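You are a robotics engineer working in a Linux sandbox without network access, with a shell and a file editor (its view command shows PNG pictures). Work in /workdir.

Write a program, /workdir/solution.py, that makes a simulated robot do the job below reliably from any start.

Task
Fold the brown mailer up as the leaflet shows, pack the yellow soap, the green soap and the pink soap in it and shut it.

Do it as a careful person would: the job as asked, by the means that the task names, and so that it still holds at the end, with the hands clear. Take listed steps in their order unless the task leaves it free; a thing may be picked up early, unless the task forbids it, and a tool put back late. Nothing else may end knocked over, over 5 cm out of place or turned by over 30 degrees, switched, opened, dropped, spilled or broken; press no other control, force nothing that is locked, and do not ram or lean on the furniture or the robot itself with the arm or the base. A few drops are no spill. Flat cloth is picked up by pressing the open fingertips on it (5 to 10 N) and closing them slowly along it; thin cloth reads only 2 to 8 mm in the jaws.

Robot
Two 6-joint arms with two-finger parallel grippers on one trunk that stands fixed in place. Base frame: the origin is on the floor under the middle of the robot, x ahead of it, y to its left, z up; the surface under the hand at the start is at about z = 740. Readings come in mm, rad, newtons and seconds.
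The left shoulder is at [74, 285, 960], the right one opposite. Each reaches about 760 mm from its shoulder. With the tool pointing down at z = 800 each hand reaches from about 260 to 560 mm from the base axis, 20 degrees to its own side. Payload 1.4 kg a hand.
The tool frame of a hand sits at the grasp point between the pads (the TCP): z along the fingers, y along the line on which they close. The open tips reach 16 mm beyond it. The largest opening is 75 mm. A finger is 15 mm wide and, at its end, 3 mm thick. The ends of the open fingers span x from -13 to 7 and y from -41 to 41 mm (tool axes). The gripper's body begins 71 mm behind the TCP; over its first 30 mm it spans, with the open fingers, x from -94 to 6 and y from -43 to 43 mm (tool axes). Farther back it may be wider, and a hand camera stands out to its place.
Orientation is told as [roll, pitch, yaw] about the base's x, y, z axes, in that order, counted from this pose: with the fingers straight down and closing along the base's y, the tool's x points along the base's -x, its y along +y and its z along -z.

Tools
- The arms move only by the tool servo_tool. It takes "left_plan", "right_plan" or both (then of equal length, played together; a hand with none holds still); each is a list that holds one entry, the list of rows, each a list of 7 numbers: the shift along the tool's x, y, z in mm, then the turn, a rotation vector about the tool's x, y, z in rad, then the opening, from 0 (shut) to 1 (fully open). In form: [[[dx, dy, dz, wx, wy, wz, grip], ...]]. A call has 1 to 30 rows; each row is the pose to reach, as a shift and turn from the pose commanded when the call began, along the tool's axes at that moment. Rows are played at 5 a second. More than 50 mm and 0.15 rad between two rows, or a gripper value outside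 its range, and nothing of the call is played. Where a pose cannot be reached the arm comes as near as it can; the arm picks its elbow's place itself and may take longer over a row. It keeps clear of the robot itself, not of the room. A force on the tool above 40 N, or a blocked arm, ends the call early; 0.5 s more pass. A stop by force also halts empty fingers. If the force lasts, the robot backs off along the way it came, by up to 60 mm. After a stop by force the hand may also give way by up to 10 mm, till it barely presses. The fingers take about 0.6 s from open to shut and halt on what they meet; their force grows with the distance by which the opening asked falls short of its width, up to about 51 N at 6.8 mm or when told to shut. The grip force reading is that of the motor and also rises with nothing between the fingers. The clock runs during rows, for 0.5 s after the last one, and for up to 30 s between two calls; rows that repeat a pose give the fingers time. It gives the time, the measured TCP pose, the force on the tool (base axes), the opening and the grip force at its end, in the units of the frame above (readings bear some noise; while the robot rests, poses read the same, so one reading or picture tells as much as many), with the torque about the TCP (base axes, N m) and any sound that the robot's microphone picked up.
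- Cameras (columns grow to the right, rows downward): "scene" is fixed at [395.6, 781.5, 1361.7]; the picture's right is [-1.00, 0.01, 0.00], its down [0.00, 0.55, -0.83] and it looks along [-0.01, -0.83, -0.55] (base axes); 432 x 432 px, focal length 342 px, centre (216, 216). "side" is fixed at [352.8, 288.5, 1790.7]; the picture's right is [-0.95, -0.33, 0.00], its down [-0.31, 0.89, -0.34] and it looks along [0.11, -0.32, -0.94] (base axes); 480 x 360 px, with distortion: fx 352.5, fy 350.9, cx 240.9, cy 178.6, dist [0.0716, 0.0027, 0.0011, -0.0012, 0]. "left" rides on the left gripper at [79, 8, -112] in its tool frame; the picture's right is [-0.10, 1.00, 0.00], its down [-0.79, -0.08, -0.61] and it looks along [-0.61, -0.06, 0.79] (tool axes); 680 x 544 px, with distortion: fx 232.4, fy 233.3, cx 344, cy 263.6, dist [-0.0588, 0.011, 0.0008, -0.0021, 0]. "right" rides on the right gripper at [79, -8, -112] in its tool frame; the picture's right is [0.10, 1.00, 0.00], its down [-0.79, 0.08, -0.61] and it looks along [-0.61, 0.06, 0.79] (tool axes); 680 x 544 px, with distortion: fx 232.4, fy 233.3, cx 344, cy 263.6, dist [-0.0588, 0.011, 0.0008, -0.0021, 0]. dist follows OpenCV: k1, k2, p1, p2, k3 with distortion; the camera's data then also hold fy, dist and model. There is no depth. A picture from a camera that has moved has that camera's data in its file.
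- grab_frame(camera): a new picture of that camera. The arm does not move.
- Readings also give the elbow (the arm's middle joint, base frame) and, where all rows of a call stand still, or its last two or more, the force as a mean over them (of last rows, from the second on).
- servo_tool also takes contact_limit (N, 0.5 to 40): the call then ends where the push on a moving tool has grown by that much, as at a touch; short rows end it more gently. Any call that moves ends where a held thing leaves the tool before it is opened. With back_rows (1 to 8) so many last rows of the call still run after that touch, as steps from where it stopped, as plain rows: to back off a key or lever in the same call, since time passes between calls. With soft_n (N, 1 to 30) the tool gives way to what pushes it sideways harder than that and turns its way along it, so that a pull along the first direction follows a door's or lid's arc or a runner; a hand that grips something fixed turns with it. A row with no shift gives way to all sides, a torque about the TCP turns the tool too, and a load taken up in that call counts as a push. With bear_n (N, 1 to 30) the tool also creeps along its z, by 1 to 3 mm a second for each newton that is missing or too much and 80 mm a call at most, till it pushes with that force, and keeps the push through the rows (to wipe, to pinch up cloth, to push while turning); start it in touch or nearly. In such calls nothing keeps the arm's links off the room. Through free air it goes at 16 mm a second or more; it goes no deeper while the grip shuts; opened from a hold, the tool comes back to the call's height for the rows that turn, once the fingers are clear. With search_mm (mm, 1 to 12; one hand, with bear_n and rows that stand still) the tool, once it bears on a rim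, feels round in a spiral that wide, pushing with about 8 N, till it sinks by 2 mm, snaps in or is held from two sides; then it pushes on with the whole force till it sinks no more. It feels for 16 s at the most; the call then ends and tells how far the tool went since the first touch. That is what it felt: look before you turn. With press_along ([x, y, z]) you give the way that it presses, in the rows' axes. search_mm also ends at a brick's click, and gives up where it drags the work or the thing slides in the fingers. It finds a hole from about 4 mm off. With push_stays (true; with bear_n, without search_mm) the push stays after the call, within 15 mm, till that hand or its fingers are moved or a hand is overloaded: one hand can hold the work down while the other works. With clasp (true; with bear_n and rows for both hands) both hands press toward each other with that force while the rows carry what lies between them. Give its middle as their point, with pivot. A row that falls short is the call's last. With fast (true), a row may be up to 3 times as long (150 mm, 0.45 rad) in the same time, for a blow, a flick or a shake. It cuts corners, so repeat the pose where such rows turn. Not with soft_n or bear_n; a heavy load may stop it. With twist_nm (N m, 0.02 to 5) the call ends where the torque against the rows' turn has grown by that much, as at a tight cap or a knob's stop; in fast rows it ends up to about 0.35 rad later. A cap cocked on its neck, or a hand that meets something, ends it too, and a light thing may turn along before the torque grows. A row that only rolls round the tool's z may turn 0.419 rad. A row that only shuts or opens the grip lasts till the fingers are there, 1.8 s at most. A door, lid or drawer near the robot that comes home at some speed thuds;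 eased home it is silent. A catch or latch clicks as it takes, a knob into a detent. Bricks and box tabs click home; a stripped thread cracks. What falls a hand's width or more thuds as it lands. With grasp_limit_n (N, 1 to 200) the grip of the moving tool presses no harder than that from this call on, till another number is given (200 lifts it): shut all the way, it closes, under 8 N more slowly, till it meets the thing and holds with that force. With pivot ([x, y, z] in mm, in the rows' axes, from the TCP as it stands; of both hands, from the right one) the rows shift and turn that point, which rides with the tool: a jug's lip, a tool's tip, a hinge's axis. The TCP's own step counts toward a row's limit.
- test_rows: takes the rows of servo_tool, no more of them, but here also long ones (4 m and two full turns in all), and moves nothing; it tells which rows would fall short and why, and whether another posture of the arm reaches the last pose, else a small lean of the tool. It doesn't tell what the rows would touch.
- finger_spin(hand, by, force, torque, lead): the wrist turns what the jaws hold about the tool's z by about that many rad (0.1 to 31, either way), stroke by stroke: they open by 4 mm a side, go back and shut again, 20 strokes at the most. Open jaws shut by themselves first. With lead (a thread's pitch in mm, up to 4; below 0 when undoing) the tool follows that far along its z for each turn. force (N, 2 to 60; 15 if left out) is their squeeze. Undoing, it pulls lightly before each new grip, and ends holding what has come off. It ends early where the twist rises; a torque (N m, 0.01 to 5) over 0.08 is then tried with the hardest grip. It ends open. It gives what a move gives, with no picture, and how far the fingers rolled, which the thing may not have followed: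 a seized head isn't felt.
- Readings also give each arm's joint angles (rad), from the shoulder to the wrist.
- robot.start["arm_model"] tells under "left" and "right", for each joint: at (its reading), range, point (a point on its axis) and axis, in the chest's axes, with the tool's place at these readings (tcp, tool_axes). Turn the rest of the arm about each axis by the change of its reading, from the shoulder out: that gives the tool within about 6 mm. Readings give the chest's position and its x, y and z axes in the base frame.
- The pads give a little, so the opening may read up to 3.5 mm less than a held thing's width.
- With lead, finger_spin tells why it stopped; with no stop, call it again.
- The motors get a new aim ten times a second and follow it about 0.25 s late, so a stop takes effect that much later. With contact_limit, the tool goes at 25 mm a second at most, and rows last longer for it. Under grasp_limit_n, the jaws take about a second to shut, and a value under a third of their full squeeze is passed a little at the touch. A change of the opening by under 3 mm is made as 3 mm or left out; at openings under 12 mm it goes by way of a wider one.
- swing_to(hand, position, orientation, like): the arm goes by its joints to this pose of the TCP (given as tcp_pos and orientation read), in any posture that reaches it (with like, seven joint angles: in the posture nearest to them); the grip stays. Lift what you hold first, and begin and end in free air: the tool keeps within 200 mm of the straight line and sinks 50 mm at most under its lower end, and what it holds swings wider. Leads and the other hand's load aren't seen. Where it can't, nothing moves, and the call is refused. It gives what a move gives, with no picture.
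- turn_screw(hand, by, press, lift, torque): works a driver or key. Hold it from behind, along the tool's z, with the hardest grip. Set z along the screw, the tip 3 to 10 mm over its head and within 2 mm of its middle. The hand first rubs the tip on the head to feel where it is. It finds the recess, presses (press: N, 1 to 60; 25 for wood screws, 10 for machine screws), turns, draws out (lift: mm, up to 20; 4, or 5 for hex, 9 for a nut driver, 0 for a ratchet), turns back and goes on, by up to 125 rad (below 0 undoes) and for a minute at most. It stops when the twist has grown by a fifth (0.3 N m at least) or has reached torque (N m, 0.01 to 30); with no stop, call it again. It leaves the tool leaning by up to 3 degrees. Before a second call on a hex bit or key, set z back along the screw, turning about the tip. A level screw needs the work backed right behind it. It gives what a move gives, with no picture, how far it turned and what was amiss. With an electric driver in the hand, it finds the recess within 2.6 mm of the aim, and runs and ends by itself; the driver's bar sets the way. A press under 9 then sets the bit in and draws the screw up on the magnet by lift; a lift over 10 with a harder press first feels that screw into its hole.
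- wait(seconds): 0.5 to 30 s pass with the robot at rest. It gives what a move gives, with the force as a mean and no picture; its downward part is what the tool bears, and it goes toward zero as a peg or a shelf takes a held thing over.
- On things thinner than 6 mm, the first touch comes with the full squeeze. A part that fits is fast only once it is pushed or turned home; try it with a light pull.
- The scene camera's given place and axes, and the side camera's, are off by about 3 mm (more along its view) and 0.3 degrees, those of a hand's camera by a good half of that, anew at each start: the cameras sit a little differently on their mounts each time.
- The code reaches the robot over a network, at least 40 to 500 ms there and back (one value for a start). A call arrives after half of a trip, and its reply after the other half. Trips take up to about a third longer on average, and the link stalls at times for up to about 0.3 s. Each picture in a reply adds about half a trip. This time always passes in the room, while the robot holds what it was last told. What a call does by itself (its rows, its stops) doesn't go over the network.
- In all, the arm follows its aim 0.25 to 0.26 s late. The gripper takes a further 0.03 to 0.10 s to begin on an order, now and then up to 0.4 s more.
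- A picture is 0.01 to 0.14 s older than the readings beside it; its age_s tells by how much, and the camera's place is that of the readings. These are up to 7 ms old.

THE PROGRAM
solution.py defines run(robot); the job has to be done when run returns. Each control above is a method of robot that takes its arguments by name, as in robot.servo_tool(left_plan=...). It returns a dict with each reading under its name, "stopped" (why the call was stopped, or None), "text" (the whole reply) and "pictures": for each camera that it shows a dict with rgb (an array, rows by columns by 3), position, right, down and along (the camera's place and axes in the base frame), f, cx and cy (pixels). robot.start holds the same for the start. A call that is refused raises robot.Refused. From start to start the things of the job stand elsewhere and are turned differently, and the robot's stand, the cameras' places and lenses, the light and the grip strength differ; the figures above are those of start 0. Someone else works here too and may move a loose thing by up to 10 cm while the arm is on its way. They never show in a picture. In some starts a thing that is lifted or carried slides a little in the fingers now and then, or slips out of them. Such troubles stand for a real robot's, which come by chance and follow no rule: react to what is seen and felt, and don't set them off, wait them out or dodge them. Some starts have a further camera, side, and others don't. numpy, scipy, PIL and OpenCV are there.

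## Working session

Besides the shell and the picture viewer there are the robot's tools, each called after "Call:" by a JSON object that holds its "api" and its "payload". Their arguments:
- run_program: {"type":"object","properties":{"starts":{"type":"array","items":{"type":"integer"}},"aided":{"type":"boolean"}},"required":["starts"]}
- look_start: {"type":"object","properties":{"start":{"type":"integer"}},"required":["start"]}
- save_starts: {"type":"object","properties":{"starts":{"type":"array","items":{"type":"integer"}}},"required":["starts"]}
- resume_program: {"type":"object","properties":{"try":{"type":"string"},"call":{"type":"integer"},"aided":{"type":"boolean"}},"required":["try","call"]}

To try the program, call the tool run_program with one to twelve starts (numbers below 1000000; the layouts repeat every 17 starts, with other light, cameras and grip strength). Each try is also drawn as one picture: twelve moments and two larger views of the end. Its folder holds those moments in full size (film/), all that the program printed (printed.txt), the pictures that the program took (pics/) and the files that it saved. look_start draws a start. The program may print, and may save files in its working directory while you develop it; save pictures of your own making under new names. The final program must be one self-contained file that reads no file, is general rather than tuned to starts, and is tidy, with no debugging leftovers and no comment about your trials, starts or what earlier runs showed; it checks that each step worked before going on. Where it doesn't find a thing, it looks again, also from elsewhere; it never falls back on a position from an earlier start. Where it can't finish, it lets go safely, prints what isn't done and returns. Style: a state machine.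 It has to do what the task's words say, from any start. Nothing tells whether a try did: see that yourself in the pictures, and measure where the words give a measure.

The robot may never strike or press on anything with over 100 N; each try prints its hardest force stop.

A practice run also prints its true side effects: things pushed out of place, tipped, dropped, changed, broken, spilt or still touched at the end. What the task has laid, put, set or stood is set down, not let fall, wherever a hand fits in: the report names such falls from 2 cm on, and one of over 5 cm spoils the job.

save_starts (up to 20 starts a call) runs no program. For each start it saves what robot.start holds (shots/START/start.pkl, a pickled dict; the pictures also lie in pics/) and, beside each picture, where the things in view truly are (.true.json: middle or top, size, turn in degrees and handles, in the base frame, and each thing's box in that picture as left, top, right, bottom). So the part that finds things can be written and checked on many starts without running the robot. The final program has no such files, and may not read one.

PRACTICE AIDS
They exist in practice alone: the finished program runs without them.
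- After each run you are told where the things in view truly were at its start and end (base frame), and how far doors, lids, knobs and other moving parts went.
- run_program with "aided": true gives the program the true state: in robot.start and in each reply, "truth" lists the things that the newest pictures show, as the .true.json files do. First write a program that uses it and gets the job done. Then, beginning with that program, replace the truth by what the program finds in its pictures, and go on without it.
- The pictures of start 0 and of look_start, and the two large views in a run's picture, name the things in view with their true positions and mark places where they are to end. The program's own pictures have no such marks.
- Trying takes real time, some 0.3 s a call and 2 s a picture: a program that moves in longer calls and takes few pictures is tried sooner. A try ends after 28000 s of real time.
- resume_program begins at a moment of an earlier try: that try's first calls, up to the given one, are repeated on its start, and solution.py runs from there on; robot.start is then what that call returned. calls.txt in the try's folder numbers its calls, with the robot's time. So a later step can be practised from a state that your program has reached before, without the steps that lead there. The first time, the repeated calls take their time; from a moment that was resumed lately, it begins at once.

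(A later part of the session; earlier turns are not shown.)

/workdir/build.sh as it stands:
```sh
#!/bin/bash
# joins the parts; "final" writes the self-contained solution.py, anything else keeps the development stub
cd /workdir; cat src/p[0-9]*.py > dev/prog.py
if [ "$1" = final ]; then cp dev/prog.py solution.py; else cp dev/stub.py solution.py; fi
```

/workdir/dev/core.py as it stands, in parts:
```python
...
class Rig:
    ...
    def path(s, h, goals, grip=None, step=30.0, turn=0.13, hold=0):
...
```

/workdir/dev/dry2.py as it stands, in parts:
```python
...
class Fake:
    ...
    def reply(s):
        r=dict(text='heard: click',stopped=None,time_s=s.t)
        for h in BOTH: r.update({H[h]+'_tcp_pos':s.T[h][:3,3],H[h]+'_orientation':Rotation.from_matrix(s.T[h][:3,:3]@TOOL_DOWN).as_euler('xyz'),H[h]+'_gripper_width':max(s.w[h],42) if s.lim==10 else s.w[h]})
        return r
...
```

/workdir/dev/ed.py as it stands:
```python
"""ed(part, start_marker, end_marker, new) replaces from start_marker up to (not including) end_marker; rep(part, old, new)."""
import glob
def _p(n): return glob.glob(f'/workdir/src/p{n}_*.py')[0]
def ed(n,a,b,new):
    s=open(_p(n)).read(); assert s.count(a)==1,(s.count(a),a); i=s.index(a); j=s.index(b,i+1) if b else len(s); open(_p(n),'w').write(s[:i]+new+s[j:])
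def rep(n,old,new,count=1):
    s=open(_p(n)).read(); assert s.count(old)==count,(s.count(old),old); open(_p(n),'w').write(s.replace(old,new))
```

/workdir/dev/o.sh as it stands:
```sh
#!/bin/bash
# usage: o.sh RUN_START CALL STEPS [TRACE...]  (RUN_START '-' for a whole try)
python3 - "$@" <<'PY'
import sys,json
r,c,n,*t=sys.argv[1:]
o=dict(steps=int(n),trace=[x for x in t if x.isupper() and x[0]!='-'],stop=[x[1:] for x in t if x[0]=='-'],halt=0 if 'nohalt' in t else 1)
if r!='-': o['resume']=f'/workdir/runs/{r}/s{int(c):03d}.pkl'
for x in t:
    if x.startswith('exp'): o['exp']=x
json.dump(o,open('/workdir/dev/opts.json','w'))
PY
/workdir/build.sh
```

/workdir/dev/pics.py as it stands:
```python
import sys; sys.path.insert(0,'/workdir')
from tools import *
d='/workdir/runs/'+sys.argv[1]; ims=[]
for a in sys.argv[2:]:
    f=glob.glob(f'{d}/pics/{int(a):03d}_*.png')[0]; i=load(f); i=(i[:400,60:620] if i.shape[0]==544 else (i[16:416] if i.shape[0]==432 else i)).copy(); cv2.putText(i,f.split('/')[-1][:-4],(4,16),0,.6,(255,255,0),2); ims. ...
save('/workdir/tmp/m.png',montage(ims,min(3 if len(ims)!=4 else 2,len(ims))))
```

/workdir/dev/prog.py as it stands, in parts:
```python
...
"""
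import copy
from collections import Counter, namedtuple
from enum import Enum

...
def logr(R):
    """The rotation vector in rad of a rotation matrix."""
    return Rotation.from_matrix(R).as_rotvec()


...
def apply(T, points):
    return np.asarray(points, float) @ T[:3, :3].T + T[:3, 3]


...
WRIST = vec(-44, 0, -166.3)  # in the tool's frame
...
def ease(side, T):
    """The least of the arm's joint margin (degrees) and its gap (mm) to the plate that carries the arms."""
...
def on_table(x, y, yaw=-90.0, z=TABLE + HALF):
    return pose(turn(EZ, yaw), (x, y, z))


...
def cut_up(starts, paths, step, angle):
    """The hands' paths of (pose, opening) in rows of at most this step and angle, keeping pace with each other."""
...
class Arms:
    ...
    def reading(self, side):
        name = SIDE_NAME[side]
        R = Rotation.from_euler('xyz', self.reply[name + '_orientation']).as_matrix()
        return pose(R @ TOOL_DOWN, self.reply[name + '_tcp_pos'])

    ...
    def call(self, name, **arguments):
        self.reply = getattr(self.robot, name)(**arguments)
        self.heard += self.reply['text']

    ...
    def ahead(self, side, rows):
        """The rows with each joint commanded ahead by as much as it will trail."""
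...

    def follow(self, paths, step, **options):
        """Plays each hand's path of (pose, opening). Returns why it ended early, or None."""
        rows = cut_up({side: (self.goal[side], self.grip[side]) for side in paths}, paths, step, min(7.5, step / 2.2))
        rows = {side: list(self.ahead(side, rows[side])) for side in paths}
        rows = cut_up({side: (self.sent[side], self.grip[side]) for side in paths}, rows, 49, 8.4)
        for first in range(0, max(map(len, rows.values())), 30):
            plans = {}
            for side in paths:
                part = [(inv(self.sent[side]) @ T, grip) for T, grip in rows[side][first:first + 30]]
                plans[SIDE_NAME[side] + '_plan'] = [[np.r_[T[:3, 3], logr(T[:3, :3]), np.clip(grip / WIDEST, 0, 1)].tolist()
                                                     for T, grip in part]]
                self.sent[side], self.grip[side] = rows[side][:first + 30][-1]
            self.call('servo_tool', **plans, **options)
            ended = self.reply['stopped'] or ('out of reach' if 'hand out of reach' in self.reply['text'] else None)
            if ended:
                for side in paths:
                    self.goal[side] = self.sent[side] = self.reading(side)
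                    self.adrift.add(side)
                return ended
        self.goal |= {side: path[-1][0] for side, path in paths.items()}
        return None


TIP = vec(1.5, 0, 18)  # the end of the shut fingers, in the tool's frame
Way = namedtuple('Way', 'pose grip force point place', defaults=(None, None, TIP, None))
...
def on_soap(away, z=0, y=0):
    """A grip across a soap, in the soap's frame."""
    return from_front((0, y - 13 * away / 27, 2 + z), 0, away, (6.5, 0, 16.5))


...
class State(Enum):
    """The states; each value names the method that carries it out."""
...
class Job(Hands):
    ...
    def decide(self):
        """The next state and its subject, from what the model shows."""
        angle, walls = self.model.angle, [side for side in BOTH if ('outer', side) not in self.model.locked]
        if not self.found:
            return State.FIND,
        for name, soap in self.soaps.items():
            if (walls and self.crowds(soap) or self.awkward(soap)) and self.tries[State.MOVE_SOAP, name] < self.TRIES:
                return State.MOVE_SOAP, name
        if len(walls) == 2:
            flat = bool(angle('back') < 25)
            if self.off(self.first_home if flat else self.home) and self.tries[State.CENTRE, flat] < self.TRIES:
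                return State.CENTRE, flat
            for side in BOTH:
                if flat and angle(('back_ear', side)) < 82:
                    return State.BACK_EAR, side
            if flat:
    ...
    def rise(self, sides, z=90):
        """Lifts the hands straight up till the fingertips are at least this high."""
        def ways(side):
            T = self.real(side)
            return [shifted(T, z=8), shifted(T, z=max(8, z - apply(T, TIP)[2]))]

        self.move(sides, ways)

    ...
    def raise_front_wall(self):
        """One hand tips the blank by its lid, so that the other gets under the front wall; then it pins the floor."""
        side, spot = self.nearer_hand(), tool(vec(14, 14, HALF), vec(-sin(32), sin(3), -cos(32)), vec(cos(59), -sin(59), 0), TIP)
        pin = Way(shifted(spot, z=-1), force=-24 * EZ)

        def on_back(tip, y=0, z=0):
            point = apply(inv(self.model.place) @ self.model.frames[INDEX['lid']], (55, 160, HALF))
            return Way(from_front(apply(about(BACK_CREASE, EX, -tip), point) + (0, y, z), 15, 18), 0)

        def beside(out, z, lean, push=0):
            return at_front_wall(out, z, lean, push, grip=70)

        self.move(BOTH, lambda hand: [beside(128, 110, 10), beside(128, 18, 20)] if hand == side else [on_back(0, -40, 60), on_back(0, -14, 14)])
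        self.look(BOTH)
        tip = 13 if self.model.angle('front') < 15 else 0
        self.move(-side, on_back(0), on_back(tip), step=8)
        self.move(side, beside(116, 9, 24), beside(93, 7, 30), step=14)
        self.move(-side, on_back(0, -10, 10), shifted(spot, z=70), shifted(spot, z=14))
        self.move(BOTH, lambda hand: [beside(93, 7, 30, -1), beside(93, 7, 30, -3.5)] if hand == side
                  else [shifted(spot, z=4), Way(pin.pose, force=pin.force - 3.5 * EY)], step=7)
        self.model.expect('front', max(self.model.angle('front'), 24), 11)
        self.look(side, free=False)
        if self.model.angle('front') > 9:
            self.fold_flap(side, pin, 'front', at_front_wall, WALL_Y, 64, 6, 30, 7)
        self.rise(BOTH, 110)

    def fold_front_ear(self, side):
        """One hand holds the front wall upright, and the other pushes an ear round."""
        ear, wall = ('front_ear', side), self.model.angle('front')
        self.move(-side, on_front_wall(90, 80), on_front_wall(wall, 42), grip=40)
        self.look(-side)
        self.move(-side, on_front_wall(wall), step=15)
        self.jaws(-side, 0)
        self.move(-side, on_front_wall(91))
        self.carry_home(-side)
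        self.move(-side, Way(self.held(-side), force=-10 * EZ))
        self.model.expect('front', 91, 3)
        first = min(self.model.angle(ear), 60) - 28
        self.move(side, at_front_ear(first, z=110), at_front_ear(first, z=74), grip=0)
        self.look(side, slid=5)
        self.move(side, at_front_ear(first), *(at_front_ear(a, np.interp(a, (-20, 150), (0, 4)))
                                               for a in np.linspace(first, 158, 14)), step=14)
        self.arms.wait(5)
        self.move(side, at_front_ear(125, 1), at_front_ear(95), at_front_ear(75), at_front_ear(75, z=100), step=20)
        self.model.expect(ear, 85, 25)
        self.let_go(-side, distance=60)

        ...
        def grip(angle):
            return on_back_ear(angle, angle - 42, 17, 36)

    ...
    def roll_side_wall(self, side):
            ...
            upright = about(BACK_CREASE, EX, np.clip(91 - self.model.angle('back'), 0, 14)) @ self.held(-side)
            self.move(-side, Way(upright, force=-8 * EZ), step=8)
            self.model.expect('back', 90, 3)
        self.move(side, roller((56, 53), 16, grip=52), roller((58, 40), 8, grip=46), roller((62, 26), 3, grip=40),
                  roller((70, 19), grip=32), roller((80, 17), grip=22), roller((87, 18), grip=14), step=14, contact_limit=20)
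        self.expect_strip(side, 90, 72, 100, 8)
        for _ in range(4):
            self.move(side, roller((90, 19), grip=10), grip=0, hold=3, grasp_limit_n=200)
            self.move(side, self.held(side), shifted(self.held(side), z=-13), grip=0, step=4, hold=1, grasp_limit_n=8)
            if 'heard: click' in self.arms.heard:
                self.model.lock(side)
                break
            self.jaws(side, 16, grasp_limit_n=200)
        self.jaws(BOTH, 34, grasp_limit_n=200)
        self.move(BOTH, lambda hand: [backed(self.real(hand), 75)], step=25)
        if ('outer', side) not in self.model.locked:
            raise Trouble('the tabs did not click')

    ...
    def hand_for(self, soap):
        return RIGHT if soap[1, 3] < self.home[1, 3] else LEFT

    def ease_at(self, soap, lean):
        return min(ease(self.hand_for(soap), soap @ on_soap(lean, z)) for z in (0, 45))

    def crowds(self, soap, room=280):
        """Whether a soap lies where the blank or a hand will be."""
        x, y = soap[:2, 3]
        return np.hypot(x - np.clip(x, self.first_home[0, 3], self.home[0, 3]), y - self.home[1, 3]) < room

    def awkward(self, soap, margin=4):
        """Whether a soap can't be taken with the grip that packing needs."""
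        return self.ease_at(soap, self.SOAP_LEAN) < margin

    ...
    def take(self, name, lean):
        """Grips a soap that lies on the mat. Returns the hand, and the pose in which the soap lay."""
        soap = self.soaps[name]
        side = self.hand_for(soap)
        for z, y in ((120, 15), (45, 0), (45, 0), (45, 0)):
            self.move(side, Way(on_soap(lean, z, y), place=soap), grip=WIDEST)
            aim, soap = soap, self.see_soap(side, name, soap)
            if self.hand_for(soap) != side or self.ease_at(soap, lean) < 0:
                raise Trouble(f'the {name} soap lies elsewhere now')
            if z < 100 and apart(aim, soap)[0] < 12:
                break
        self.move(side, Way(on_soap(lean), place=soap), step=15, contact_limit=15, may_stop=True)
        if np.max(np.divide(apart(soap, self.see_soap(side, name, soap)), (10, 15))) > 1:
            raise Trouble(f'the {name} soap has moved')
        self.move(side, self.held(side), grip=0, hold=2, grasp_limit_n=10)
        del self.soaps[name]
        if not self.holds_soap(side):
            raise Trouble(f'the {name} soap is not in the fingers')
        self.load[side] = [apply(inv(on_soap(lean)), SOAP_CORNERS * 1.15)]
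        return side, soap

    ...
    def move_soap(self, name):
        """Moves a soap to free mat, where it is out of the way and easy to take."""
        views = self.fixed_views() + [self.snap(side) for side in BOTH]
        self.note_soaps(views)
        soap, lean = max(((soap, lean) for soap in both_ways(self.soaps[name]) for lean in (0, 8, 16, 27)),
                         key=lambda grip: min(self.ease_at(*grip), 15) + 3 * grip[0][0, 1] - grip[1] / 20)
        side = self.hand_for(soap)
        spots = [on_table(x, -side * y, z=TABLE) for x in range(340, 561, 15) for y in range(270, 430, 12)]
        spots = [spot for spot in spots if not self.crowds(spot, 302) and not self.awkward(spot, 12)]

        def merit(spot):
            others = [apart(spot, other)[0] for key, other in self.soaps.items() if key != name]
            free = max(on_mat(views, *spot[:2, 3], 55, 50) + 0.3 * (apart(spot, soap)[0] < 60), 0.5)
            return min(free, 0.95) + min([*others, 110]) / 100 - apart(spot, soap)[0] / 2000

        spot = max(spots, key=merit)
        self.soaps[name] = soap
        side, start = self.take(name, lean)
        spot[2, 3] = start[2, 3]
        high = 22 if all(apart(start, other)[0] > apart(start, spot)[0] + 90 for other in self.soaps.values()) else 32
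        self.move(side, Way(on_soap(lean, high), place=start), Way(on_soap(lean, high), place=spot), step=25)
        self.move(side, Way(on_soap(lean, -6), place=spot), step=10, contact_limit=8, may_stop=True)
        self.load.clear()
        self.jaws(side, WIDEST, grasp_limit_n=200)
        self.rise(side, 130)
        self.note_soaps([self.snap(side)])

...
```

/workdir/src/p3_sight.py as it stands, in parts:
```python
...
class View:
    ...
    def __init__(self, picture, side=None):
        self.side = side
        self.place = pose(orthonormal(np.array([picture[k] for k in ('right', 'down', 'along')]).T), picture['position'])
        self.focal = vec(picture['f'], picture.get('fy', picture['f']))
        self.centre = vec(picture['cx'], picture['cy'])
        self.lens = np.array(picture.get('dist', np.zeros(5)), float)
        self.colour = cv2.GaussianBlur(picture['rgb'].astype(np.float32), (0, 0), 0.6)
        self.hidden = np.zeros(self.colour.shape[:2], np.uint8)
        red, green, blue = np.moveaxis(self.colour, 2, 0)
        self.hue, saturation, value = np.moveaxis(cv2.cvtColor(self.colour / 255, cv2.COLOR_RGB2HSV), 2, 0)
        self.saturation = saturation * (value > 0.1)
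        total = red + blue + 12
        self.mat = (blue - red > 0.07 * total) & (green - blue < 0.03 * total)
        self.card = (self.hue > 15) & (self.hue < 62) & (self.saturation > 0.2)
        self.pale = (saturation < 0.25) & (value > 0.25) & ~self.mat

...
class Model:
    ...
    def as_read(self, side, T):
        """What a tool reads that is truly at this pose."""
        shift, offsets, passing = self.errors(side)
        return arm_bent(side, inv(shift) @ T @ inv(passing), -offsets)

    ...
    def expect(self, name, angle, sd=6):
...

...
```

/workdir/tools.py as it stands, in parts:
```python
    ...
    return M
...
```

```bash
cd /workdir; cat runs/094_start3/log.txt | cut -c1-170
```

```text
== FRONT_WALL [] call 135 t=238
  raise_front_wa  v0 R[ 34 -94  28] lag2 jump6 v1 L[ 53 113  93] lag2 jump3 ag62/70 st5 box(402,-24,-91) back=46 beL=90 beR=90
  raise_front_wa  v2 R[ 30 -66  22] lag11 jump4 ag63 st4 box(403,-25,-90) front=24
  fold_flap  v3 R[ 32 -58  45] lag15 jump5 ag58 st3 box(406,-25,-89) front=66
  survey  v4 R[160 -30 172] lag1 jump3 v5 L[160 -23 170] lag2 jump3 ag63/71 st2 box(407,-24,-89) feL=-16~1 beL=90 feR=-16~-1 beR=90
== FRONT_EAR [1] call 156 t=282
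     L1513 v6 L[ 91 -72  76] F[-2  4 -1] w40 box(407,-24,-89) front=87
  fold_front_ear  v7 L[ 89 -64  77] lag2 jump3 ag61 st1 box(407,-24,-89) front=87~79 feL=-16~1 feR=-16~-1
     L1515 v8 L[ 78 -60  36] F[ 2 -1  1] w40 box(407,-24,-89)
     L1517 v9 L[ 74 -41  39] F[ 3 -3  1] w2 box(413,-25,-89) tilt2
     L1519 v10 L[ 77 -51  35] F[ 2 -3  2] w2 box(409,-24,-88) front=91
     L1522 v11 R[127 -87  78] F[0 0 2] w0 box(409,-24,-88)
  fold_front_ear  v12 R[127 -85  74] lag5 jump4 ag58 st24 box(409,-24,-88) feR=-16~-1
     L1524 v13 R[ 69 -42  39] F[-1  4 -1] w0 box(409,-24,-88) feR=170
     L1527 v14 R[111 -26 100] F[-1  1 -2] w0 box(409,-24,-88) feR=100
     L1031 v15 L[ 92 -49  91] F[-1  0 -1] w30 box(409,-24,-88) front=87
     L1279 v16 R[161 -30 168] F[ 0  2 -1] w75 L[162 -20 170] F[-1  4  1] w75 box(409,-24,-88)
  survey  v17 R[158 -32 170] lag1 jump3 v18 L[161 -21 170] lag1 jump2 ag55/71 st4 box(409,-24,-88) feL=-16 beL=90 feR=100~94 beR=90
== FRONT_EAR [-1] call 184 t=327
     L1513 v19 R[ 88 -57  80] F[1 0 2] w40 box(409,-24,-88)
  fold_front_ear  v20 R[ 88 -50  79] lag2 jump3 ag61 st4 box(409,-24,-88)
     L1515 v21 R[ 74 -53  37] F[1 0 2] w40 box(409,-24,-88)
     L1517 v22 R[ 74 -49  37] F[ 1 -3  1] w2 box(412,-23,-89) tilt1 front=89
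     L1519 v23 R[ 75 -52  35] F[-4  1  8] w2 box(409,-24,-89)
     L1522 v24 L[126 -93  76] F[ 0 -1  1] w0 box(409,-24,-89)
  fold_front_ear  v25 L[125 -90  74] lag1 jump2 ag71 st2 box(409,-24,-89)
     L1524 v26 L[ 70 -43  40] F[-2  4 -2] w0 box(410,-24,-89) feL=171
     L1527 v27 L[112 -26  99] F[-1  0 -1] w0 box(409,-24,-89) feL=100
     L1031 v28 R[ 85 -49  93] F[ 0  0 -1] w30 box(409,-24,-89) front=87
     L1279 v29 R[160 -29 168] F[0 3 0] w74 L[162 -20 169] F[-1  4  0] w75 box(409,-24,-89)
  survey  v30 R[158 -32 169] lag2 jump3 v31 L[160 -22 170] lag1 jump2 ag61/70 st5 box(409,-24,-89) feL=100 beL=90 feR=100 beR=90
== SIDE_WALL [1] call 212 t=372
  hold_back_wall  v32 L[95 63 73] lag1 jump4 ag79 st3 box(409,-24,-89)
  hold_back_wall  v33 L[95 38 39] lag2 jump1 ag43 st3 box(408,-24,-88) back=83
  roll_side_wall  v34 R[249  -1  45] lag2 jump6 ag53 st2 box(408,-24,-88)
  roll_side_wall  v35 R[167 -13  82] lag3 jump6 ag50 st3 box(411,-27,-89) tilt1 oR=65 tR=6 iR=6
  roll_side_wall  v36 R[85 -6 61] lag3 jump3 ag60 st4 box(410,-26,-89) beR=94~89 oR=91 tR=69 iR=11
     > 235 stopped in row 3 (right hand): the held thing left the tool; the commanded pose is now the measured one
  !! TROUBLE Trouble('stopped in row 3 (right hand): the held thing left the tool; the commanded pose is now the measured one') [1583, 57]
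   box(411,-22,-88) iR=108 feR=90 beR=90
stopped
```

```bash
cd /workdir; cat > tmp/e.py <<'E'
import sys; sys.path[:0]=['/workdir/dev']
from ed import *
ed(4,"    def follow(self, paths","TIP = vec(",'''    def play(self, rows, **options):
        """Plays each hand's rows of (pose, opening) in one call. Returns why it ended early, or None."""
        plans = {}
        for side, part in rows.items():
            steps = [(inv(self.sent[side]) @ T, np.clip(grip / WIDEST, 0, 1)) for T, grip in part]
            plans[SIDE_NAME[side] + '_plan'] = [[np.r_[T[:3, 3], logr(T[:3, :3]), grip].tolist() for T, grip in steps]]
        self.call('servo_tool', **plans, **options)
        ended = self.reply['stopped'] or ('out of reach' if 'hand out of reach' in self.reply['text'] else None)
        for side, part in rows.items():
            self.sent[side], self.grip[side] = part[-1]
            if ended:
                self.sent[side] = self.reading(side)
                self.adrift.add(side)
        return ended

    def follow(self, paths, step, **options):
        """Plays each hand's path of (pose, opening). Returns why it ended early, or None."""
        rows = cut_up({side: (self.goal[side], self.grip[side]) for side in paths}, paths, step, min(7.5, step / 2.2))
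        rows = {side: list(self.ahead(side, rows[side])) for side in paths}
        while any(rows.values()):
            rows = cut_up({side: (self.sent[side], self.grip[side]) for side in paths}, rows, 49, 8.4)
            ended, done = self.play({side: part[:30] for side, part in rows.items()}, **options), 30
            if ended:
                left = re.search(r'row (\\d+) \\((\\w+) hand\\): the held thing left', ended)
                done = int(left[1]) if left else 0
                if not left or rows[RIGHT if left[2] == 'right' else LEFT][done - 1][1] == 0:
                    self.goal |= {side: self.reading(side) for side in paths}
                    return ended
                self.grip |= {side: part[done - 1][1] for side, part in rows.items()}  # open fingers only brushed past
            rows = {side: part[done:] for side, part in rows.items()}
        self.goal |= {side: path[-1][0] for side, path in paths.items()}
        return None


''')
rep(1,"import copy\n","import copy\nimport re\n")
rep(6,"np.linspace(first, 158, 14)","np.linspace(first, 149, 14)")
rep(6,"        self.rise(BOTH, 110)\n","        self.rise(BOTH, 110)\n        for hand in BOTH:  # the floor bends the ears back a little\n            self.model.expect(('front_ear', hand), -12, 8)\n")
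rep(6,"step=4, hold=1, grasp_limit_n=8)","step=4, hold=1,\n                      grasp_limit_n=8, may_stop=True)")
E
python3 tmp/e.py; dev/o.sh 094_start3 212 2 SIDE_WALL
```

```text
(no output)
```

Call:
{"api": "resume_program", "payload": {"try": "094_start3", "call": 77, "aided": true}}

```text
start 3: the program ran to its end; ended at 140 s after 5 calls; force stops 0; side effects: none; picture: runs/095_start3/film.png
truly, at the start (base frame, mm): brown mailer middle [288.0, -18.0, 741.0], turned -116.0 degrees; yellow soap middle [309.0, 285.0, 748.0], turned -110.0 degrees; brown mailer inside top [292.0, -20.0, 743.0], turned -116.0 degrees; green soap middle [285.0, -373.0, 748.0], turned -63.0 degrees; pink soap middle [374.0, -386.0, 748.0], turned -96.0 degrees; brown mailer front wall middle [214.0, 18.0, 741.0], turned to 0.0 degrees (shut 90.0, open 0.0); brown mailer right lid wing middle [389.0, -188.0, 741.0], turned to 0.0 degrees (shut 90.0, open 0.0); brown mailer back wall middle [363.0, -54.0, 741.0], turned to -0.0 degrees (shut 90.0, open 0.0); brown mailer left front ear middle [265.0, 123.0, 741.0], turned to -0.0 degrees (shut 90.0, open 0.0); brown mailer left outer wall middle [344.0, 99.0, 741.0], turned to -0.0 degrees (shut 90.0, open 0.0); brown mailer right back ear middle [311.0, -159.0, 741.0], turned to 0.0 degrees (shut 90.0, open 0.0); brown mailer left back ear middle [413.0, 53.0, 741.0], turned to 0.0 degrees (shut 90.0, open 0.0); brown mailer right front ear middle [164.0, -89.0, 741.0], turned to -0.0 degrees (shut 90.0, open 0.0); brown mailer left wall top middle [359.0, 131.0, 741.0], turned to -0.0 degrees (shut 90.0, open 0.0); brown mailer right outer wall middle [232.0, -135.0, 741.0], turned to -0.0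 degrees (shut 90.0, open 0.0); brown mailer right inner wall middle [202.0, -197.0, 741.0], turned to -0.0 degrees (shut 90.0, open 0.0)
truly, at the end (base frame, mm): brown mailer middle [305.0, -23.0, 742.0], turned -93.0 degrees; yellow soap middle [309.0, 285.0, 748.0], turned -110.0 degrees; brown mailer inside top [309.0, -23.0, 743.0], turned -93.0 degrees; green soap middle [285.0, -373.0, 748.0], turned -63.0 degrees; pink soap middle [374.0, -386.0, 748.0], turned -96.0 degrees; brown mailer right back ear middle [382.0, -121.0, 764.0], turned to 93.3 degrees (shut 90.0, open 0.0); brown mailer back wall middle [388.0, -27.0, 741.0], turned to -0.0 degrees (shut 90.0, open 0.0); brown mailer left back ear middle [392.0, 90.0, 742.0], turned to 0.0 degrees (shut 90.0, open 0.0); brown mailer right lid wing middle [463.0, -141.0, 742.0], turned to 0.0 degrees (shut 90.0, open 0.0); brown mailer left lid wing middle [474.0, 79.0, 742.0], turned to 0.0 degrees (shut 90.0, open 0.0); brown mailer lid middle [469.0, -31.0, 742.0], turned to 0.0 degrees (shut 90.0, open 0.0); brown mailer right outer wall middle [298.0, -153.0, 742.0], turned to 0.0 degrees (shut 90.0, open 0.0); brown mailer right wall top middle [297.0, -188.0, 742.0], turned to -0.0 degrees (shut 90.0, open 0.0); brown mailer left outer wall middle [311.0, 107.0, 742.0], turned to 0.0 degrees (shut 90.0, open 0.0); brown mailer left wall top middle [312.0, 142.0, 742.0], turned to 0.1 degrees (shut 90.0, open 0.0); brown mailer right inner wall middle [295.0, -222.0, 742.0], turned to -0.0 degrees (shut 90.0, open 0.0)
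truly, parts that move: brown mailer front wall turns from 90 (shut) to 0 (open) degrees: 0 at the start, 0 to 0 on the way, 0 at the end; brown mailer right lid wing turns from 90 (shut) to 0 (open) degrees: 0 at the start, 0 to 0 on the way, 0 at the end; brown mailer back wall turns from 90 (shut) to 0 (open) degrees: -0 at the start, -0 to -0 on the way, -0 at the end; brown mailer left front ear turns from 90 (shut) to 0 (open) degrees: -0 at the start, -0 to -0 on the way, 0 at the end; brown mailer left outer wall turns from 90 (shut) to 0 (open) degrees: -0 at the start, -0 to -0 on the way, 0 at the end; brown mailer right back ear turns from 90 (shut) to 0 (open) degrees: 0 at the start, 0 to 158.5 on the way, 93.3 at the end; brown mailer left back ear turns from 90 (shut) to 0 (open) degrees: 0 at the start, 0 to 0 on the way, 0 at the end; brown mailer right front ear turns from 90 (shut) to 0 (open) degrees: -0 at the start, -0 to -0 on the way, 0 at the end
roll_side_wall: the mailer is not as expected
```

```bash
cd /workdir; cat runs/095_start3/log.txt | cut -c1-170; sed -n '1,3p;76,80p' runs/094_start3/calls.txt | cut -c1-100
```

```text
== SIDE_WALL [1] call 212 t=372
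     L1553 v0 L[98  8 71] F[ 2 -4  0] w35 box(305,-23,-93) beR=93
  hold_back_wall  v1 L[100   4  71] lag57 jump0 ag61/70 st5 box(305,-23,-93) back=-0~46 beL=0~87 beR=93~88
  !! TROUBLE Trouble('the mailer is not as expected') [1573, 1554]
   box(305,-23,-93)
stopped
1 1.1 s swing_to
2 2.7 s swing_to
3 3.8 s servo_tool
76 131.4 s servo_tool
77 132.8 s wait
78 133.2 s grab_frame
79 135.7 s servo_tool
80 137.7 s servo_tool
```

Call:
{"api": "resume_program", "payload": {"try": "094_start3", "call": 212, "aided": true}}

```text
start 3: the program ran to its end; ended at 504 s after 94 calls; force stops 0; side effects: none; picture: runs/096_start3/film.png
truly, at the start (base frame, mm): brown mailer middle [288.0, -18.0, 741.0], turned -116.0 degrees; yellow soap middle [309.0, 285.0, 748.0], turned -110.0 degrees; brown mailer inside top [292.0, -20.0, 743.0], turned -116.0 degrees; green soap middle [285.0, -373.0, 748.0], turned -63.0 degrees; pink soap middle [374.0, -386.0, 748.0], turned -96.0 degrees; brown mailer front wall middle [214.0, 18.0, 741.0], turned to 0.0 degrees (shut 90.0, open 0.0); brown mailer right lid wing middle [389.0, -188.0, 741.0], turned to 0.0 degrees (shut 90.0, open 0.0); brown mailer back wall middle [363.0, -54.0, 741.0], turned to -0.0 degrees (shut 90.0, open 0.0); brown mailer left front ear middle [265.0, 123.0, 741.0], turned to -0.0 degrees (shut 90.0, open 0.0); brown mailer left outer wall middle [344.0, 99.0, 741.0], turned to -0.0 degrees (shut 90.0, open 0.0); brown mailer right back ear middle [311.0, -159.0, 741.0], turned to 0.0 degrees (shut 90.0, open 0.0); brown mailer left back ear middle [413.0, 53.0, 741.0], turned to 0.0 degrees (shut 90.0, open 0.0); brown mailer right front ear middle [164.0, -89.0,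 741.0], turned to -0.0 degrees (shut 90.0, open 0.0); brown mailer left wall top middle [359.0, 131.0, 741.0], turned to -0.0 degrees (shut 90.0, open 0.0); brown mailer right outer wall middle [232.0, -135.0, 741.0], turned to -0.0 degrees (shut 90.0, open 0.0); brown mailer right inner wall middle [202.0, -197.0, 741.0], turned to -0.0 degrees (shut 90.0, open 0.0)
truly, at the end (base frame, mm): brown mailer middle [396.0, -30.0, 741.0], turned -90.0 degrees; yellow soap middle [309.0, 285.0, 748.0], turned -110.0 degrees; brown mailer inside top [400.0, -30.0, 743.0], turned -90.0 degrees; green soap middle [285.0, -373.0, 748.0], turned -63.0 degrees; pink soap middle [374.0, -386.0, 748.0], turned -96.0 degrees; brown mailer left lid wing middle [450.0, 81.0, 854.0], turned to -1.0 degrees (shut 90.0, open 0.0); brown mailer right lid wing middle [451.0, -140.0, 854.0], turned to 0.0 degrees (shut 90.0, open 0.0); brown mailer left wall top middle [395.0, 65.0, 805.0], turned to 81.6 degrees (shut 90.0, open 0.0); brown mailer right wall top middle [397.0, -125.0, 805.0], turned to 82.5 degrees (shut 90.0, open 0.0); brown mailer left outer wall middle [395.0, 69.0, 773.0], turned to 89.6 degrees (shut 90.0, open 0.0); brown mailer right outer wall middle [397.0, -128.0, 773.0], turned to 89.6 degrees (shut 90.0, open 0.0); brown mailer left inner wall middle [395.0, 62.0, 775.0], turned to 97.6 degrees (shut 90.0, open 0.0); brown mailer left front ear middle [366.0, 65.0, 772.0], turned to 89.5 degrees (shut 90.0, open 0.0); brown mailer right inner wall middle [397.0, -121.0, 775.0], turned to 96.8 degrees (shut 90.0, open 0.0); brown mailer right front ear middle [367.0, -125.0, 772.0], turned to 89.8 degrees (shut 90.0, open 0.0); brown mailer left back ear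 middle [425.0, 65.0, 772.0], turned to 89.5 degrees (shut 90.0, open 0.0)
truly, parts that move: brown mailer front wall turns from 90 (shut) to 0 (open) degrees: 0 at the start, 0 to 148.7 on the way, 88.5 at the end; brown mailer right lid wing turns from 90 (shut) to 0 (open) degrees: 0 at the start, 0 to 0 on the way, 0 at the end; brown mailer back wall turns from 90 (shut) to 0 (open) degrees: -0 at the start, -0 to 91.2 on the way, 89.8 at the end; brown mailer left front ear turns from 90 (shut) to 0 (open) degrees: -0 at the start, -34.6 to 171.3 on the way, 89.5 at the end; brown mailer left outer wall turns from 90 (shut) to 0 (open) degrees: -0 at the start, -0 to 90.4 on the way, 89.6 at the end; brown mailer right back ear turns from 90 (shut) to 0 (open) degrees: 0 at the start, 0 to 94 on the way, 89.6 at the end; brown mailer left back ear turns from 90 (shut) to 0 (open) degrees: 0 at the start, 0 to 91.2 on the way, 89.5 at the end; brown mailer right front ear turns from 90 (shut) to 0 (open) degrees: -0 at the start, -34.6 to 171.2 on the way, 89.8 at the end
```

```bash
cd /workdir; cat runs/096_start3/log.txt | cut -c1-150
```

```text
== SIDE_WALL [1] call 212 t=372
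     L1553 v0 L[94 65 73] F[ 3 -5 -1] w35 box(409,-24,-89) beL=90 feL=100 back=45 front=87 feR=100
  hold_back_wall  v1 L[95 63 73] lag1 jump4 ag78 st3 box(409,-24,-89)
     L1556 v2 L[95 65 40] F[ 0 -2  2] w35 box(409,-24,-89)
     L1559 v3 L[94 40 40] F[ 0 -1  5] w2 box(411,-26,-88) back=84
  hold_back_wall  v4 L[95 37 40] lag5 jump3 ag42 st3 box(411,-26,-88)
     L1574 v5 R[248  -8  45] F[ 0 -1  1] w0 box(411,-26,-88)
  roll_side_wall  v6 R[249  -3  47] lag2 jump5 ag54 st3 box(411,-26,-88)
     L1577 v7 L[104  42  39] F[-1  1  3] w2 box(415,-23,-86) tilt13 oL=13
     L1578 v8 R[204  -9  18] F[ 1  3 -2] w0 box(415,-23,-86) tilt13
     L1579 v9 L[89 41 39] F[ 3 -4 11] w2 box(416,-30,-88) tilt1 iR=8 tR=8 oL=1 oR=16
     L1580 v10 R[167  -9  87] F[ 2  0 -3] w60 box(412,-28,-90) tilt1 beL=91 oR=64
  roll_side_wall  v11 R[168  -6  81] lag3 jump6 ag51 st4 box(412,-28,-90) tilt1
     L1584 v12 R[85 -8 59] F[ 2 -1  3] w62 box(410,-26,-91) tilt1 tR=70 iR=12 oR=91 beR=94
  roll_side_wall  v13 R[85 -5 60] lag3 jump3 ag60 st4 box(411,-26,-91) beR=94~90
     L1591 v14 L[91 31 38] F[-2  3  4] w2 box(411,-26,-90) tilt1
     L1593 v15 R[90 -2 23] F[ 2 -2 11] w19 box(411,-23,-90) iR=90 feR=93 tR=78
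     > 246 stopped in row 4 (right hand): the held thing left the tool; the commanded pose is now the measured one
     L1597 v16 R[93 -2 23] F[ 1 -2  2] w10 box(411,-22,-90) iR=103 feR=90 beR=90
     > 248 heard: click
     L1598 v17 R[93 -1  9] F[ 0 -1  9] w10 box(411,-22,-90) iR=98 tR=83 back=91
     L1605 v18 R[ 93 -36  75] F[-2  3 -1] w34 L[ 86 -16  97] F[-2  3 -2] w34 box(411,-22,-90)
     L1291 v19 R[162 -21 167] F[ 0 -4 -1] w74 L[161 -17 175] F[ 2 -4  0] w75 box(411,-22,-90)
  survey  v20 R[161 -26 172] lag1 jump3 v21 L[157 -23 178] lag7 jump1 ag56/60 st4 box(411,-22,-90) feL=100 beL=90
== SIDE_WALL [-1] call 258 t=435
     L1564 v22 R[ 95 -30  71] F[-1  0  2] w34 box(411,-22,-90)
  hold_side_wall  v23 R[ 91 -26  69] lag4 jump4 ag47 st3 box(411,-22,-90)
     L1566 v24 R[ 96 -10  27] F[ 1 -3  1] w34 box(411,-22,-90)
     L1393 v25 R[ 97 -19  28] F[0 1 3] w9 box(401,-27,-90)
     L1574 v26 L[242  -1  50] F[1 1 1] w0 box(401,-27,-90)
  roll_side_wall  v27 L[244   6  51] lag13 jump4 ag54 st2 box(401,-27,-90)
     L1577 v28 R[104  -6  29] F[-3  2 -2] w9 box(398,-32,-90) tilt13
     L1578 v29 L[199   4  26] F[1 1 0] w0 box(398,-33,-90) tilt13
     L1579 v30 R[90 -8 29] F[ 3 -2  2] w9 box(398,-23,-90) tilt2 iL=8 tL=9 oL=19
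     L1580 v31 L[160   1  97] F[ 1  1 -3] w60 box(398,-24,-90) tilt1 iL=5 tL=6 oL=69
  roll_side_wall  v32 L[162   1  88] lag12 jump7 ag53 st4 box(398,-24,-90) tilt1
     L1584 v33 L[80  1 69] F[ 4 -4  2] w60 box(398,-27,-90) tL=55 iL=13 oL=90
  roll_side_wall  v34 L[81  0 73] lag12 jump5 ag59 st3 box(398,-27,-90)
     L1593 v35 L[88 12 32] F[ 1 -2 11] w18 box(400,-32,-91) iL=74 tL=90 feL=92
     L1597 v36 L[87 11 33] F[ 5 -3  7] w16 box(400,-32,-91) iL=85 tL=82
     L1598 v37 L[88 14 24] F[ 4 -6 18] w18 box(400,-32,-91) iL=88
     > 293 stopped in row 3 (left hand): the held thing left the tool; the commanded pose is now the measured one
     L1597 v38 L[93  6 26] F[0 3 0] w9 box(395,-30,-89) iL=111 tL=69 feL=90
     > 296 heard: click
     L1598 v39 L[93  5 11] F[ 1 -2 11] w10 box(395,-30,-89) iL=98 tL=82
     L1605 v40 R[ 88 -36  98] F[0 2 0] w34 L[ 90 -42  67] F[-2  3 -1] w35 box(396,-30,-90)
     L1291 v41 R[163 -12 170] F[ 0 -3 -1] w75 L[162 -18 169] F[ 0 -4  0] w74 box(396,-30,-90)
  survey  v42 R[161 -19 174] lag4 jump2 v43 L[162 -20 172] lag1 jump6 ag56/58 st5 box(396,-30,-90)
== PACK ['yellow'] call 306 t=503
stopped
```

```bash
cd /workdir; cat > tmp/e.py <<'E'
import sys; sys.path[:0]=['/workdir/dev']
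from ed import *
rep(4,"""            self.sent[side], self.grip[side] = part[-1]
            if ended:
                self.sent[side] = self.reading(side)
                self.adrift.add(side)
""","""            self.sent[side], self.grip[side] = part[-1]
        for side in BOTH if 'now the measured one' in str(ended) else rows if ended else ():
            self.sent[side] = self.reading(side)
            self.adrift.add(side)
""")
E
python3 tmp/e.py; dev/o.sh 096_start3 306 8
```

```text
(no output)
```

Call:
{"api": "resume_program", "payload": {"try": "096_start3", "call": 306, "aided": true}}

```text
start 3: the program ran to its end; ended at 522 s after 11 calls; force stops 0; side effects: none; picture: runs/097_start3/film.png
truly, at the start (base frame, mm): brown mailer middle [288.0, -18.0, 741.0], turned -116.0 degrees; yellow soap middle [309.0, 285.0, 748.0], turned -110.0 degrees; brown mailer inside top [292.0, -20.0, 743.0], turned -116.0 degrees; green soap middle [285.0, -373.0, 748.0], turned -63.0 degrees; pink soap middle [374.0, -386.0, 748.0], turned -96.0 degrees; brown mailer front wall middle [214.0, 18.0, 741.0], turned to 0.0 degrees (shut 90.0, open 0.0); brown mailer right lid wing middle [389.0, -188.0, 741.0], turned to 0.0 degrees (shut 90.0, open 0.0); brown mailer back wall middle [363.0, -54.0, 741.0], turned to -0.0 degrees (shut 90.0, open 0.0); brown mailer left front ear middle [265.0, 123.0, 741.0], turned to -0.0 degrees (shut 90.0, open 0.0); brown mailer left outer wall middle [344.0, 99.0, 741.0], turned to -0.0 degrees (shut 90.0, open 0.0); brown mailer right back ear middle [311.0, -159.0, 741.0], turned to 0.0 degrees (shut 90.0, open 0.0); brown mailer left back ear middle [413.0, 53.0, 741.0], turned to 0.0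 degrees (shut 90.0, open 0.0); brown mailer right front ear middle [164.0, -89.0, 741.0], turned to -0.0 degrees (shut 90.0, open 0.0); brown mailer left wall top middle [359.0, 131.0, 741.0], turned to -0.0 degrees (shut 90.0, open 0.0); brown mailer right outer wall middle [232.0, -135.0, 741.0], turned to -0.0 degrees (shut 90.0, open 0.0); brown mailer right inner wall middle [202.0, -197.0, 741.0], turned to -0.0 degrees (shut 90.0, open 0.0)
truly, at the end (base frame, mm): brown mailer middle [396.0, -30.0, 741.0], turned -90.0 degrees; yellow soap middle [309.0, 285.0, 748.0], turned -110.0 degrees; brown mailer inside top [400.0, -30.0, 743.0], turned -90.0 degrees; green soap middle [285.0, -373.0, 748.0], turned -63.0 degrees; pink soap middle [374.0, -386.0, 748.0], turned -96.0 degrees; brown mailer right lid wing middle [451.0, -140.0, 854.0], turned to 0.0 degrees (shut 90.0, open 0.0); brown mailer right wall top middle [397.0, -125.0, 805.0], turned to 82.5 degrees (shut 90.0, open 0.0); brown mailer right outer wall middle [397.0, -128.0, 773.0], turned to 89.6 degrees (shut 90.0, open 0.0); brown mailer right inner wall middle [397.0, -121.0, 775.0], turned to 96.8 degrees (shut 90.0, open 0.0); brown mailer right front ear middle [367.0, -125.0, 772.0], turned to 89.8 degrees (shut 90.0, open 0.0); brown mailer right back ear middle [426.0, -125.0, 772.0], turned to 89.6 degrees (shut 90.0, open 0.0); brown mailer tuck flap middle [454.0, -29.0, 932.0], turned to 0.0 degrees (shut 90.0, open 0.0); brown mailer lid middle [451.0, -29.0, 854.0], turned to -1.4 degrees (shut 90.0, open 0.0); brown mailer front wall middle [344.0, -30.0, 773.0], turned to 89.0 degrees (shut 90.0, open 0.0); brown mailer left front ear middle [366.0, 65.0, 772.0], turned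 to 89.5 degrees (shut 90.0, open 0.0); brown mailer back wall middle [448.0, -29.0, 773.0], turned to 89.1 degrees (shut 90.0, open 0.0)
truly, parts that move: brown mailer front wall turns from 90 (shut) to 0 (open) degrees: 0 at the start, 0 to 89 on the way, 89 at the end; brown mailer right lid wing turns from 90 (shut) to 0 (open) degrees: 0 at the start, 0 to 0 on the way, 0 at the end; brown mailer back wall turns from 90 (shut) to 0 (open) degrees: -0 at the start, -0 to 91.2 on the way, 89.1 at the end; brown mailer left front ear turns from 90 (shut) to 0 (open) degrees: -0 at the start, -0 to 100.2 on the way, 89.5 at the end; brown mailer left outer wall turns from 90 (shut) to 0 (open) degrees: -0 at the start, -0 to 90.4 on the way, 89.6 at the end; brown mailer right back ear turns from 90 (shut) to 0 (open) degrees: 0 at the start, 0 to 94 on the way, 89.6 at the end; brown mailer left back ear turns from 90 (shut) to 0 (open) degrees: 0 at the start, 0 to 91.2 on the way, 89.5 at the end; brown mailer right front ear turns from 90 (shut) to 0 (open) degrees: -0 at the start, -0 to 100.2 on the way, 89.8 at the end
pack: the yellow soap is not in the fingers
```

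```bash
cd /workdir; cat runs/097_start3/log.txt | cut -c1-150
```

```text
== PACK ['yellow'] call 306 t=503
     > 313 left hand out of reach, approached as far as the arm can: row 2 (row 2: the arm would meet the robot's body; short by 5.0 mm and 0.0 rad)
  !! TROUBLE Trouble('the yellow soap is not in the fingers') [1706, 1659]
   box(396,-30,-90) tR=82 oR=90 iR=97 feR=90 beR=90 front=89 feL=90 back=89
stopped
```

```bash
cd /workdir; ls runs/097_start3/pics; python3 dev/pics.py 097_start3 $(ls runs/097_start3/pics | grep png | cut -c1-3 | tail -3 | sed 's/^0*//'); python3 - <<'E'
import sys; sys.path[:0]=['/workdir/dev','/workdir']
from prog import *
s=on_table(309,285,-110,740)
for lean in (0,15,20,27): print(lean,[round(ease(-1,s@on_soap(lean,z))) for z in (0,20,45,120)], apply(s@on_soap(lean,45),[(88,8,-118),WRIST]).round())
E
grep -n "plate" dev/plan.py | head
```

```text
352_left.json
352_left.png
355_left.json
355_left.png
359_left.json
359_left.png
362_left.json
362_left.png
364_scene.json
364_scene.png
0 [47, 48, 49, 35] [[235. 320. 922.]
 [356. 268. 970.]]
15 [29, 30, 31, 42] [[198. 334. 896.]
 [304. 287. 977.]]
20 [20, 20, 20, 37] [[187. 338. 886.]
 [286. 293. 976.]]
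27 [11, 7, 7, 30] [[174. 343. 870.]
 [261. 302. 973.]]
19:    """clearance per panel of hand+arm at box-frame pose T; table; plate; joint margin"""
34:    print(tag,'marg',[round(r['margin']) for r in rs],'plate',round(min(r['body'] for r in rs)),'low',round(min(r['low'] for r in rs)),o,' '.join(f'{n}:{v:.0f}' for n,v in zip(NAMES,per) if v<lim))
```

View /workdir/tmp/m.png

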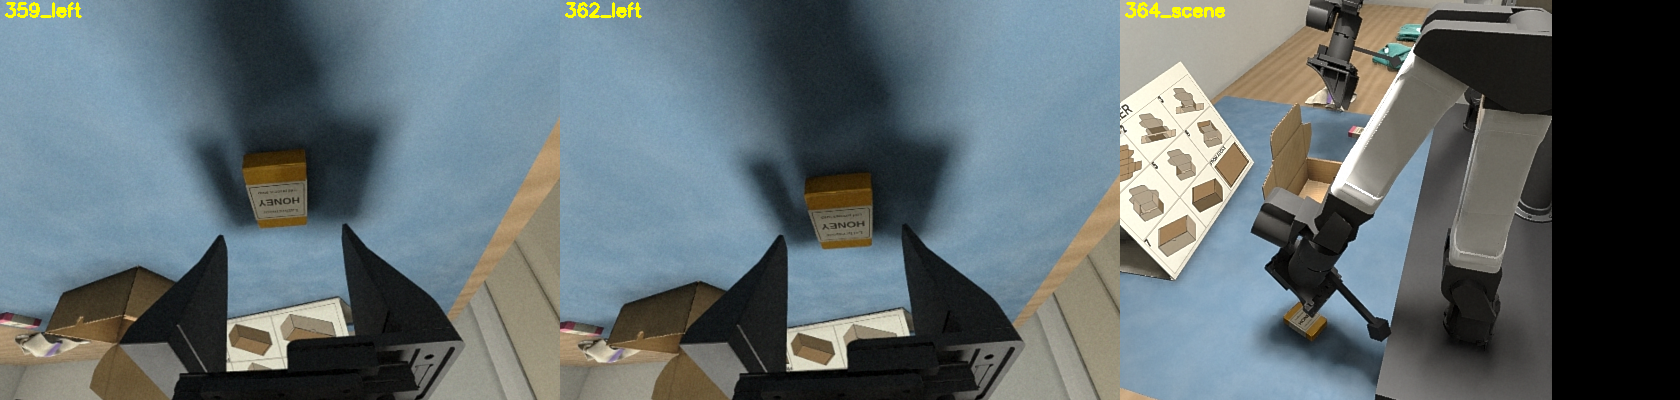

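```bash
cd /workdir; cat > tmp/e.py <<'E'
import sys; sys.path[:0]=['/workdir/dev']
from ed import *
rep(3,"(value > 0.25)","(value > 0.15)")
rep(6,"        return min(ease(self.hand_for(soap), soap @ on_soap(lean, z)) for z in (0, 45))","        side = self.hand_for(soap)\n        return min(ease(side, self.model.as_read(side, soap @ on_soap(lean, z))) for z in (0, 45))")
rep(6,"    def awkward(self, soap, margin=4):","    def awkward(self, soap, margin):")
rep(6,"            if (walls and self.crowds(soap) or self.awkward(soap)) and self.tries[State.MOVE_SOAP, name] < self.TRIES:\n",
"""            awkward = self.awkward(soap, 16 if self.tries[State.PACK, name] else 10)
            if (self.crowds(soap) if walls else awkward) and self.tries[State.MOVE_SOAP, name] < self.TRIES:
""")
rep(6,"self.awkward(spot, 12)]","self.awkward(spot, 22)]")
E
python3 tmp/e.py; dev/o.sh 096_start3 306 12
```

```text
(no output)
```

Call:
{"api": "resume_program", "payload": {"try": "096_start3", "call": 306, "aided": true}}

```text
start 3: the program ran to its end; ended at 599 s after 58 calls; force stops 0; side effects: mint soap is still touched; picture: runs/098_start3/film.png
truly, at the start (base frame, mm): brown mailer middle [288.0, -18.0, 741.0], turned -116.0 degrees; yellow soap middle [309.0, 285.0, 748.0], turned -110.0 degrees; brown mailer inside top [292.0, -20.0, 743.0], turned -116.0 degrees; green soap middle [285.0, -373.0, 748.0], turned -63.0 degrees; pink soap middle [374.0, -386.0, 748.0], turned -96.0 degrees; brown mailer front wall middle [214.0, 18.0, 741.0], turned to 0.0 degrees (shut 90.0, open 0.0); brown mailer right lid wing middle [389.0, -188.0, 741.0], turned to 0.0 degrees (shut 90.0, open 0.0); brown mailer back wall middle [363.0, -54.0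, 741.0], turned to -0.0 degrees (shut 90.0, open 0.0); brown mailer left front ear middle [265.0, 123.0, 741.0], turned to -0.0 degrees (shut 90.0, open 0.0); brown mailer left outer wall middle [344.0, 99.0, 741.0], turned to -0.0 degrees (shut 90.0, open 0.0); brown mailer right back ear middle [311.0, -159.0, 741.0], turned to 0.0 degrees (shut 90.0, open 0.0); brown mailer left back ear middle [413.0, 53.0, 741.0], turned to 0.0 degrees (shut 90.0, open 0.0); brown mailer right front ear middle [164.0, -89.0, 741.0], turned to -0.0 degrees (shut 90.0, open 0.0); brown mailer left wall top middle [359.0, 131.0, 741.0], turned to -0.0 degrees (shut 90.0, open 0.0); brown mailer right outer wall middle [232.0, -135.0, 741.0], turned to -0.0 degrees (shut 90.0, open 0.0); brown mailer right inner wall middle [202.0, -197.0, 741.0], turned to -0.0 degrees (shut 90.0, open 0.0)
truly, at the end (base frame, mm): brown mailer middle [396.0, -30.0, 741.0], turned -90.0 degrees; yellow soap middle [402.0, 23.0, 751.0], turned -89.0 degrees; brown mailer inside top [400.0, -30.0, 743.0], turned -90.0 degrees; green soap middle [296.0, -369.0, 770.0], turned -64.0 degrees; pink soap middle [374.0, -386.0, 748.0], turned -96.0 degrees; brown mailer left lid wing middle [450.0, 81.0, 854.0], turned to -1.0 degrees (shut 90.0, open 0.0); brown mailer left wall top middle [395.0, 65.0, 805.0], turned to 81.6 degrees (shut 90.0, open 0.0); brown mailer left outer wall middle [395.0, 69.0, 773.0], turned to 89.6 degrees (shut 90.0, open 0.0); brown mailer left inner wall middle [395.0, 62.0, 775.0], turned to 97.6 degrees (shut 90.0, open 0.0); brown mailer tuck flap middle [453.0, -29.0, 932.0], turned to 0.0 degrees (shut 90.0, open 0.0); brown mailer lid middle [450.0, -29.0, 854.0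], turned to -1.4 degrees (shut 90.0, open 0.0); brown mailer front wall middle [344.0, -30.0, 773.0], turned to 89.1 degrees (shut 90.0, open 0.0); brown mailer back wall middle [448.0, -29.0, 773.0], turned to 89.2 degrees (shut 90.0, open 0.0); brown mailer right outer wall middle [397.0, -128.0, 773.0], turned to 89.6 degrees (shut 90.0, open 0.0); brown mailer right wall top middle [397.0, -125.0, 805.0], turned to 82.5 degrees (shut 90.0, open 0.0); brown mailer right inner wall middle [397.0, -121.0, 775.0], turned to 96.8 degrees (shut 90.0, open 0.0)
truly, parts that move: brown mailer front wall turns from 90 (shut) to 0 (open) degrees: 0 at the start, 0 to 89.1 on the way, 89.1 at the end; brown mailer right lid wing turns from 90 (shut) to 0 (open) degrees: 0 at the start, 0 to 0 on the way, 0 at the end; brown mailer back wall turns from 90 (shut) to 0 (open) degrees: -0 at the start, -0 to 89.2 on the way, 89.2 at the end; brown mailer left front ear turns from 90 (shut) to 0 (open) degrees: -0 at the start, -0 to 89.5 on the way, 89.5 at the end; brown mailer left outer wall turns from 90 (shut) to 0 (open) degrees: -0 at the start, -0 to 89.6 on the way, 89.6 at the end; brown mailer right back ear turns from 90 (shut) to 0 (open) degrees: 0 at the start, 0 to 89.6 on the way, 89.6 at the end; brown mailer left back ear turns from 90 (shut) to 0 (open) degrees: 0 at the start, 0 to 89.5 on the way, 89.5 at the end; brown mailer right front ear turns from 90 (shut) to 0 (open) degrees: -0 at the start, -0 to -0 on the way, -0 at the end
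pack: out of reach
```

```bash
cd /workdir; cat runs/098_start3/log.txt | cut -c1-150
```

```text
== MOVE_SOAP ['yellow'] call 306 t=503
     > 322 stopped in row 3 (left hand): the force on the tool changed by as much as was asked; the commanded pose now lies on the row's line, as far 
  survey  v0 R[160 -26 170] lag1 jump1 v1 L[161 -23 173] lag2 jump2 ag56/56 st3 box(396,-30,-90)
== PACK ['yellow'] call 330 t=539
  pack  v2 L[ 52 -10  76] lag1 jump3 ag62 st4 box(396,-30,-90)
     > 344 stopped in row 6 (left hand): the force on the tool changed by as much as was asked; the commanded pose now lies on the row's line, as far 
  survey  v3 R[159 -22 172] lag4 jump1 v4 L[162 -22 171] lag2 jump2 ag56/58 st2 box(396,-30,-90)
== PACK ['green'] call 352 t=578
     > 363 right hand out of reach, approached as far as the arm can: row 2 (row 2: the arm would meet the robot's body; short by 19.0 mm and 0.052 ra
  !! TROUBLE Trouble('out of reach') [1716, 57]
   box(396,-30,-90)
stopped
```

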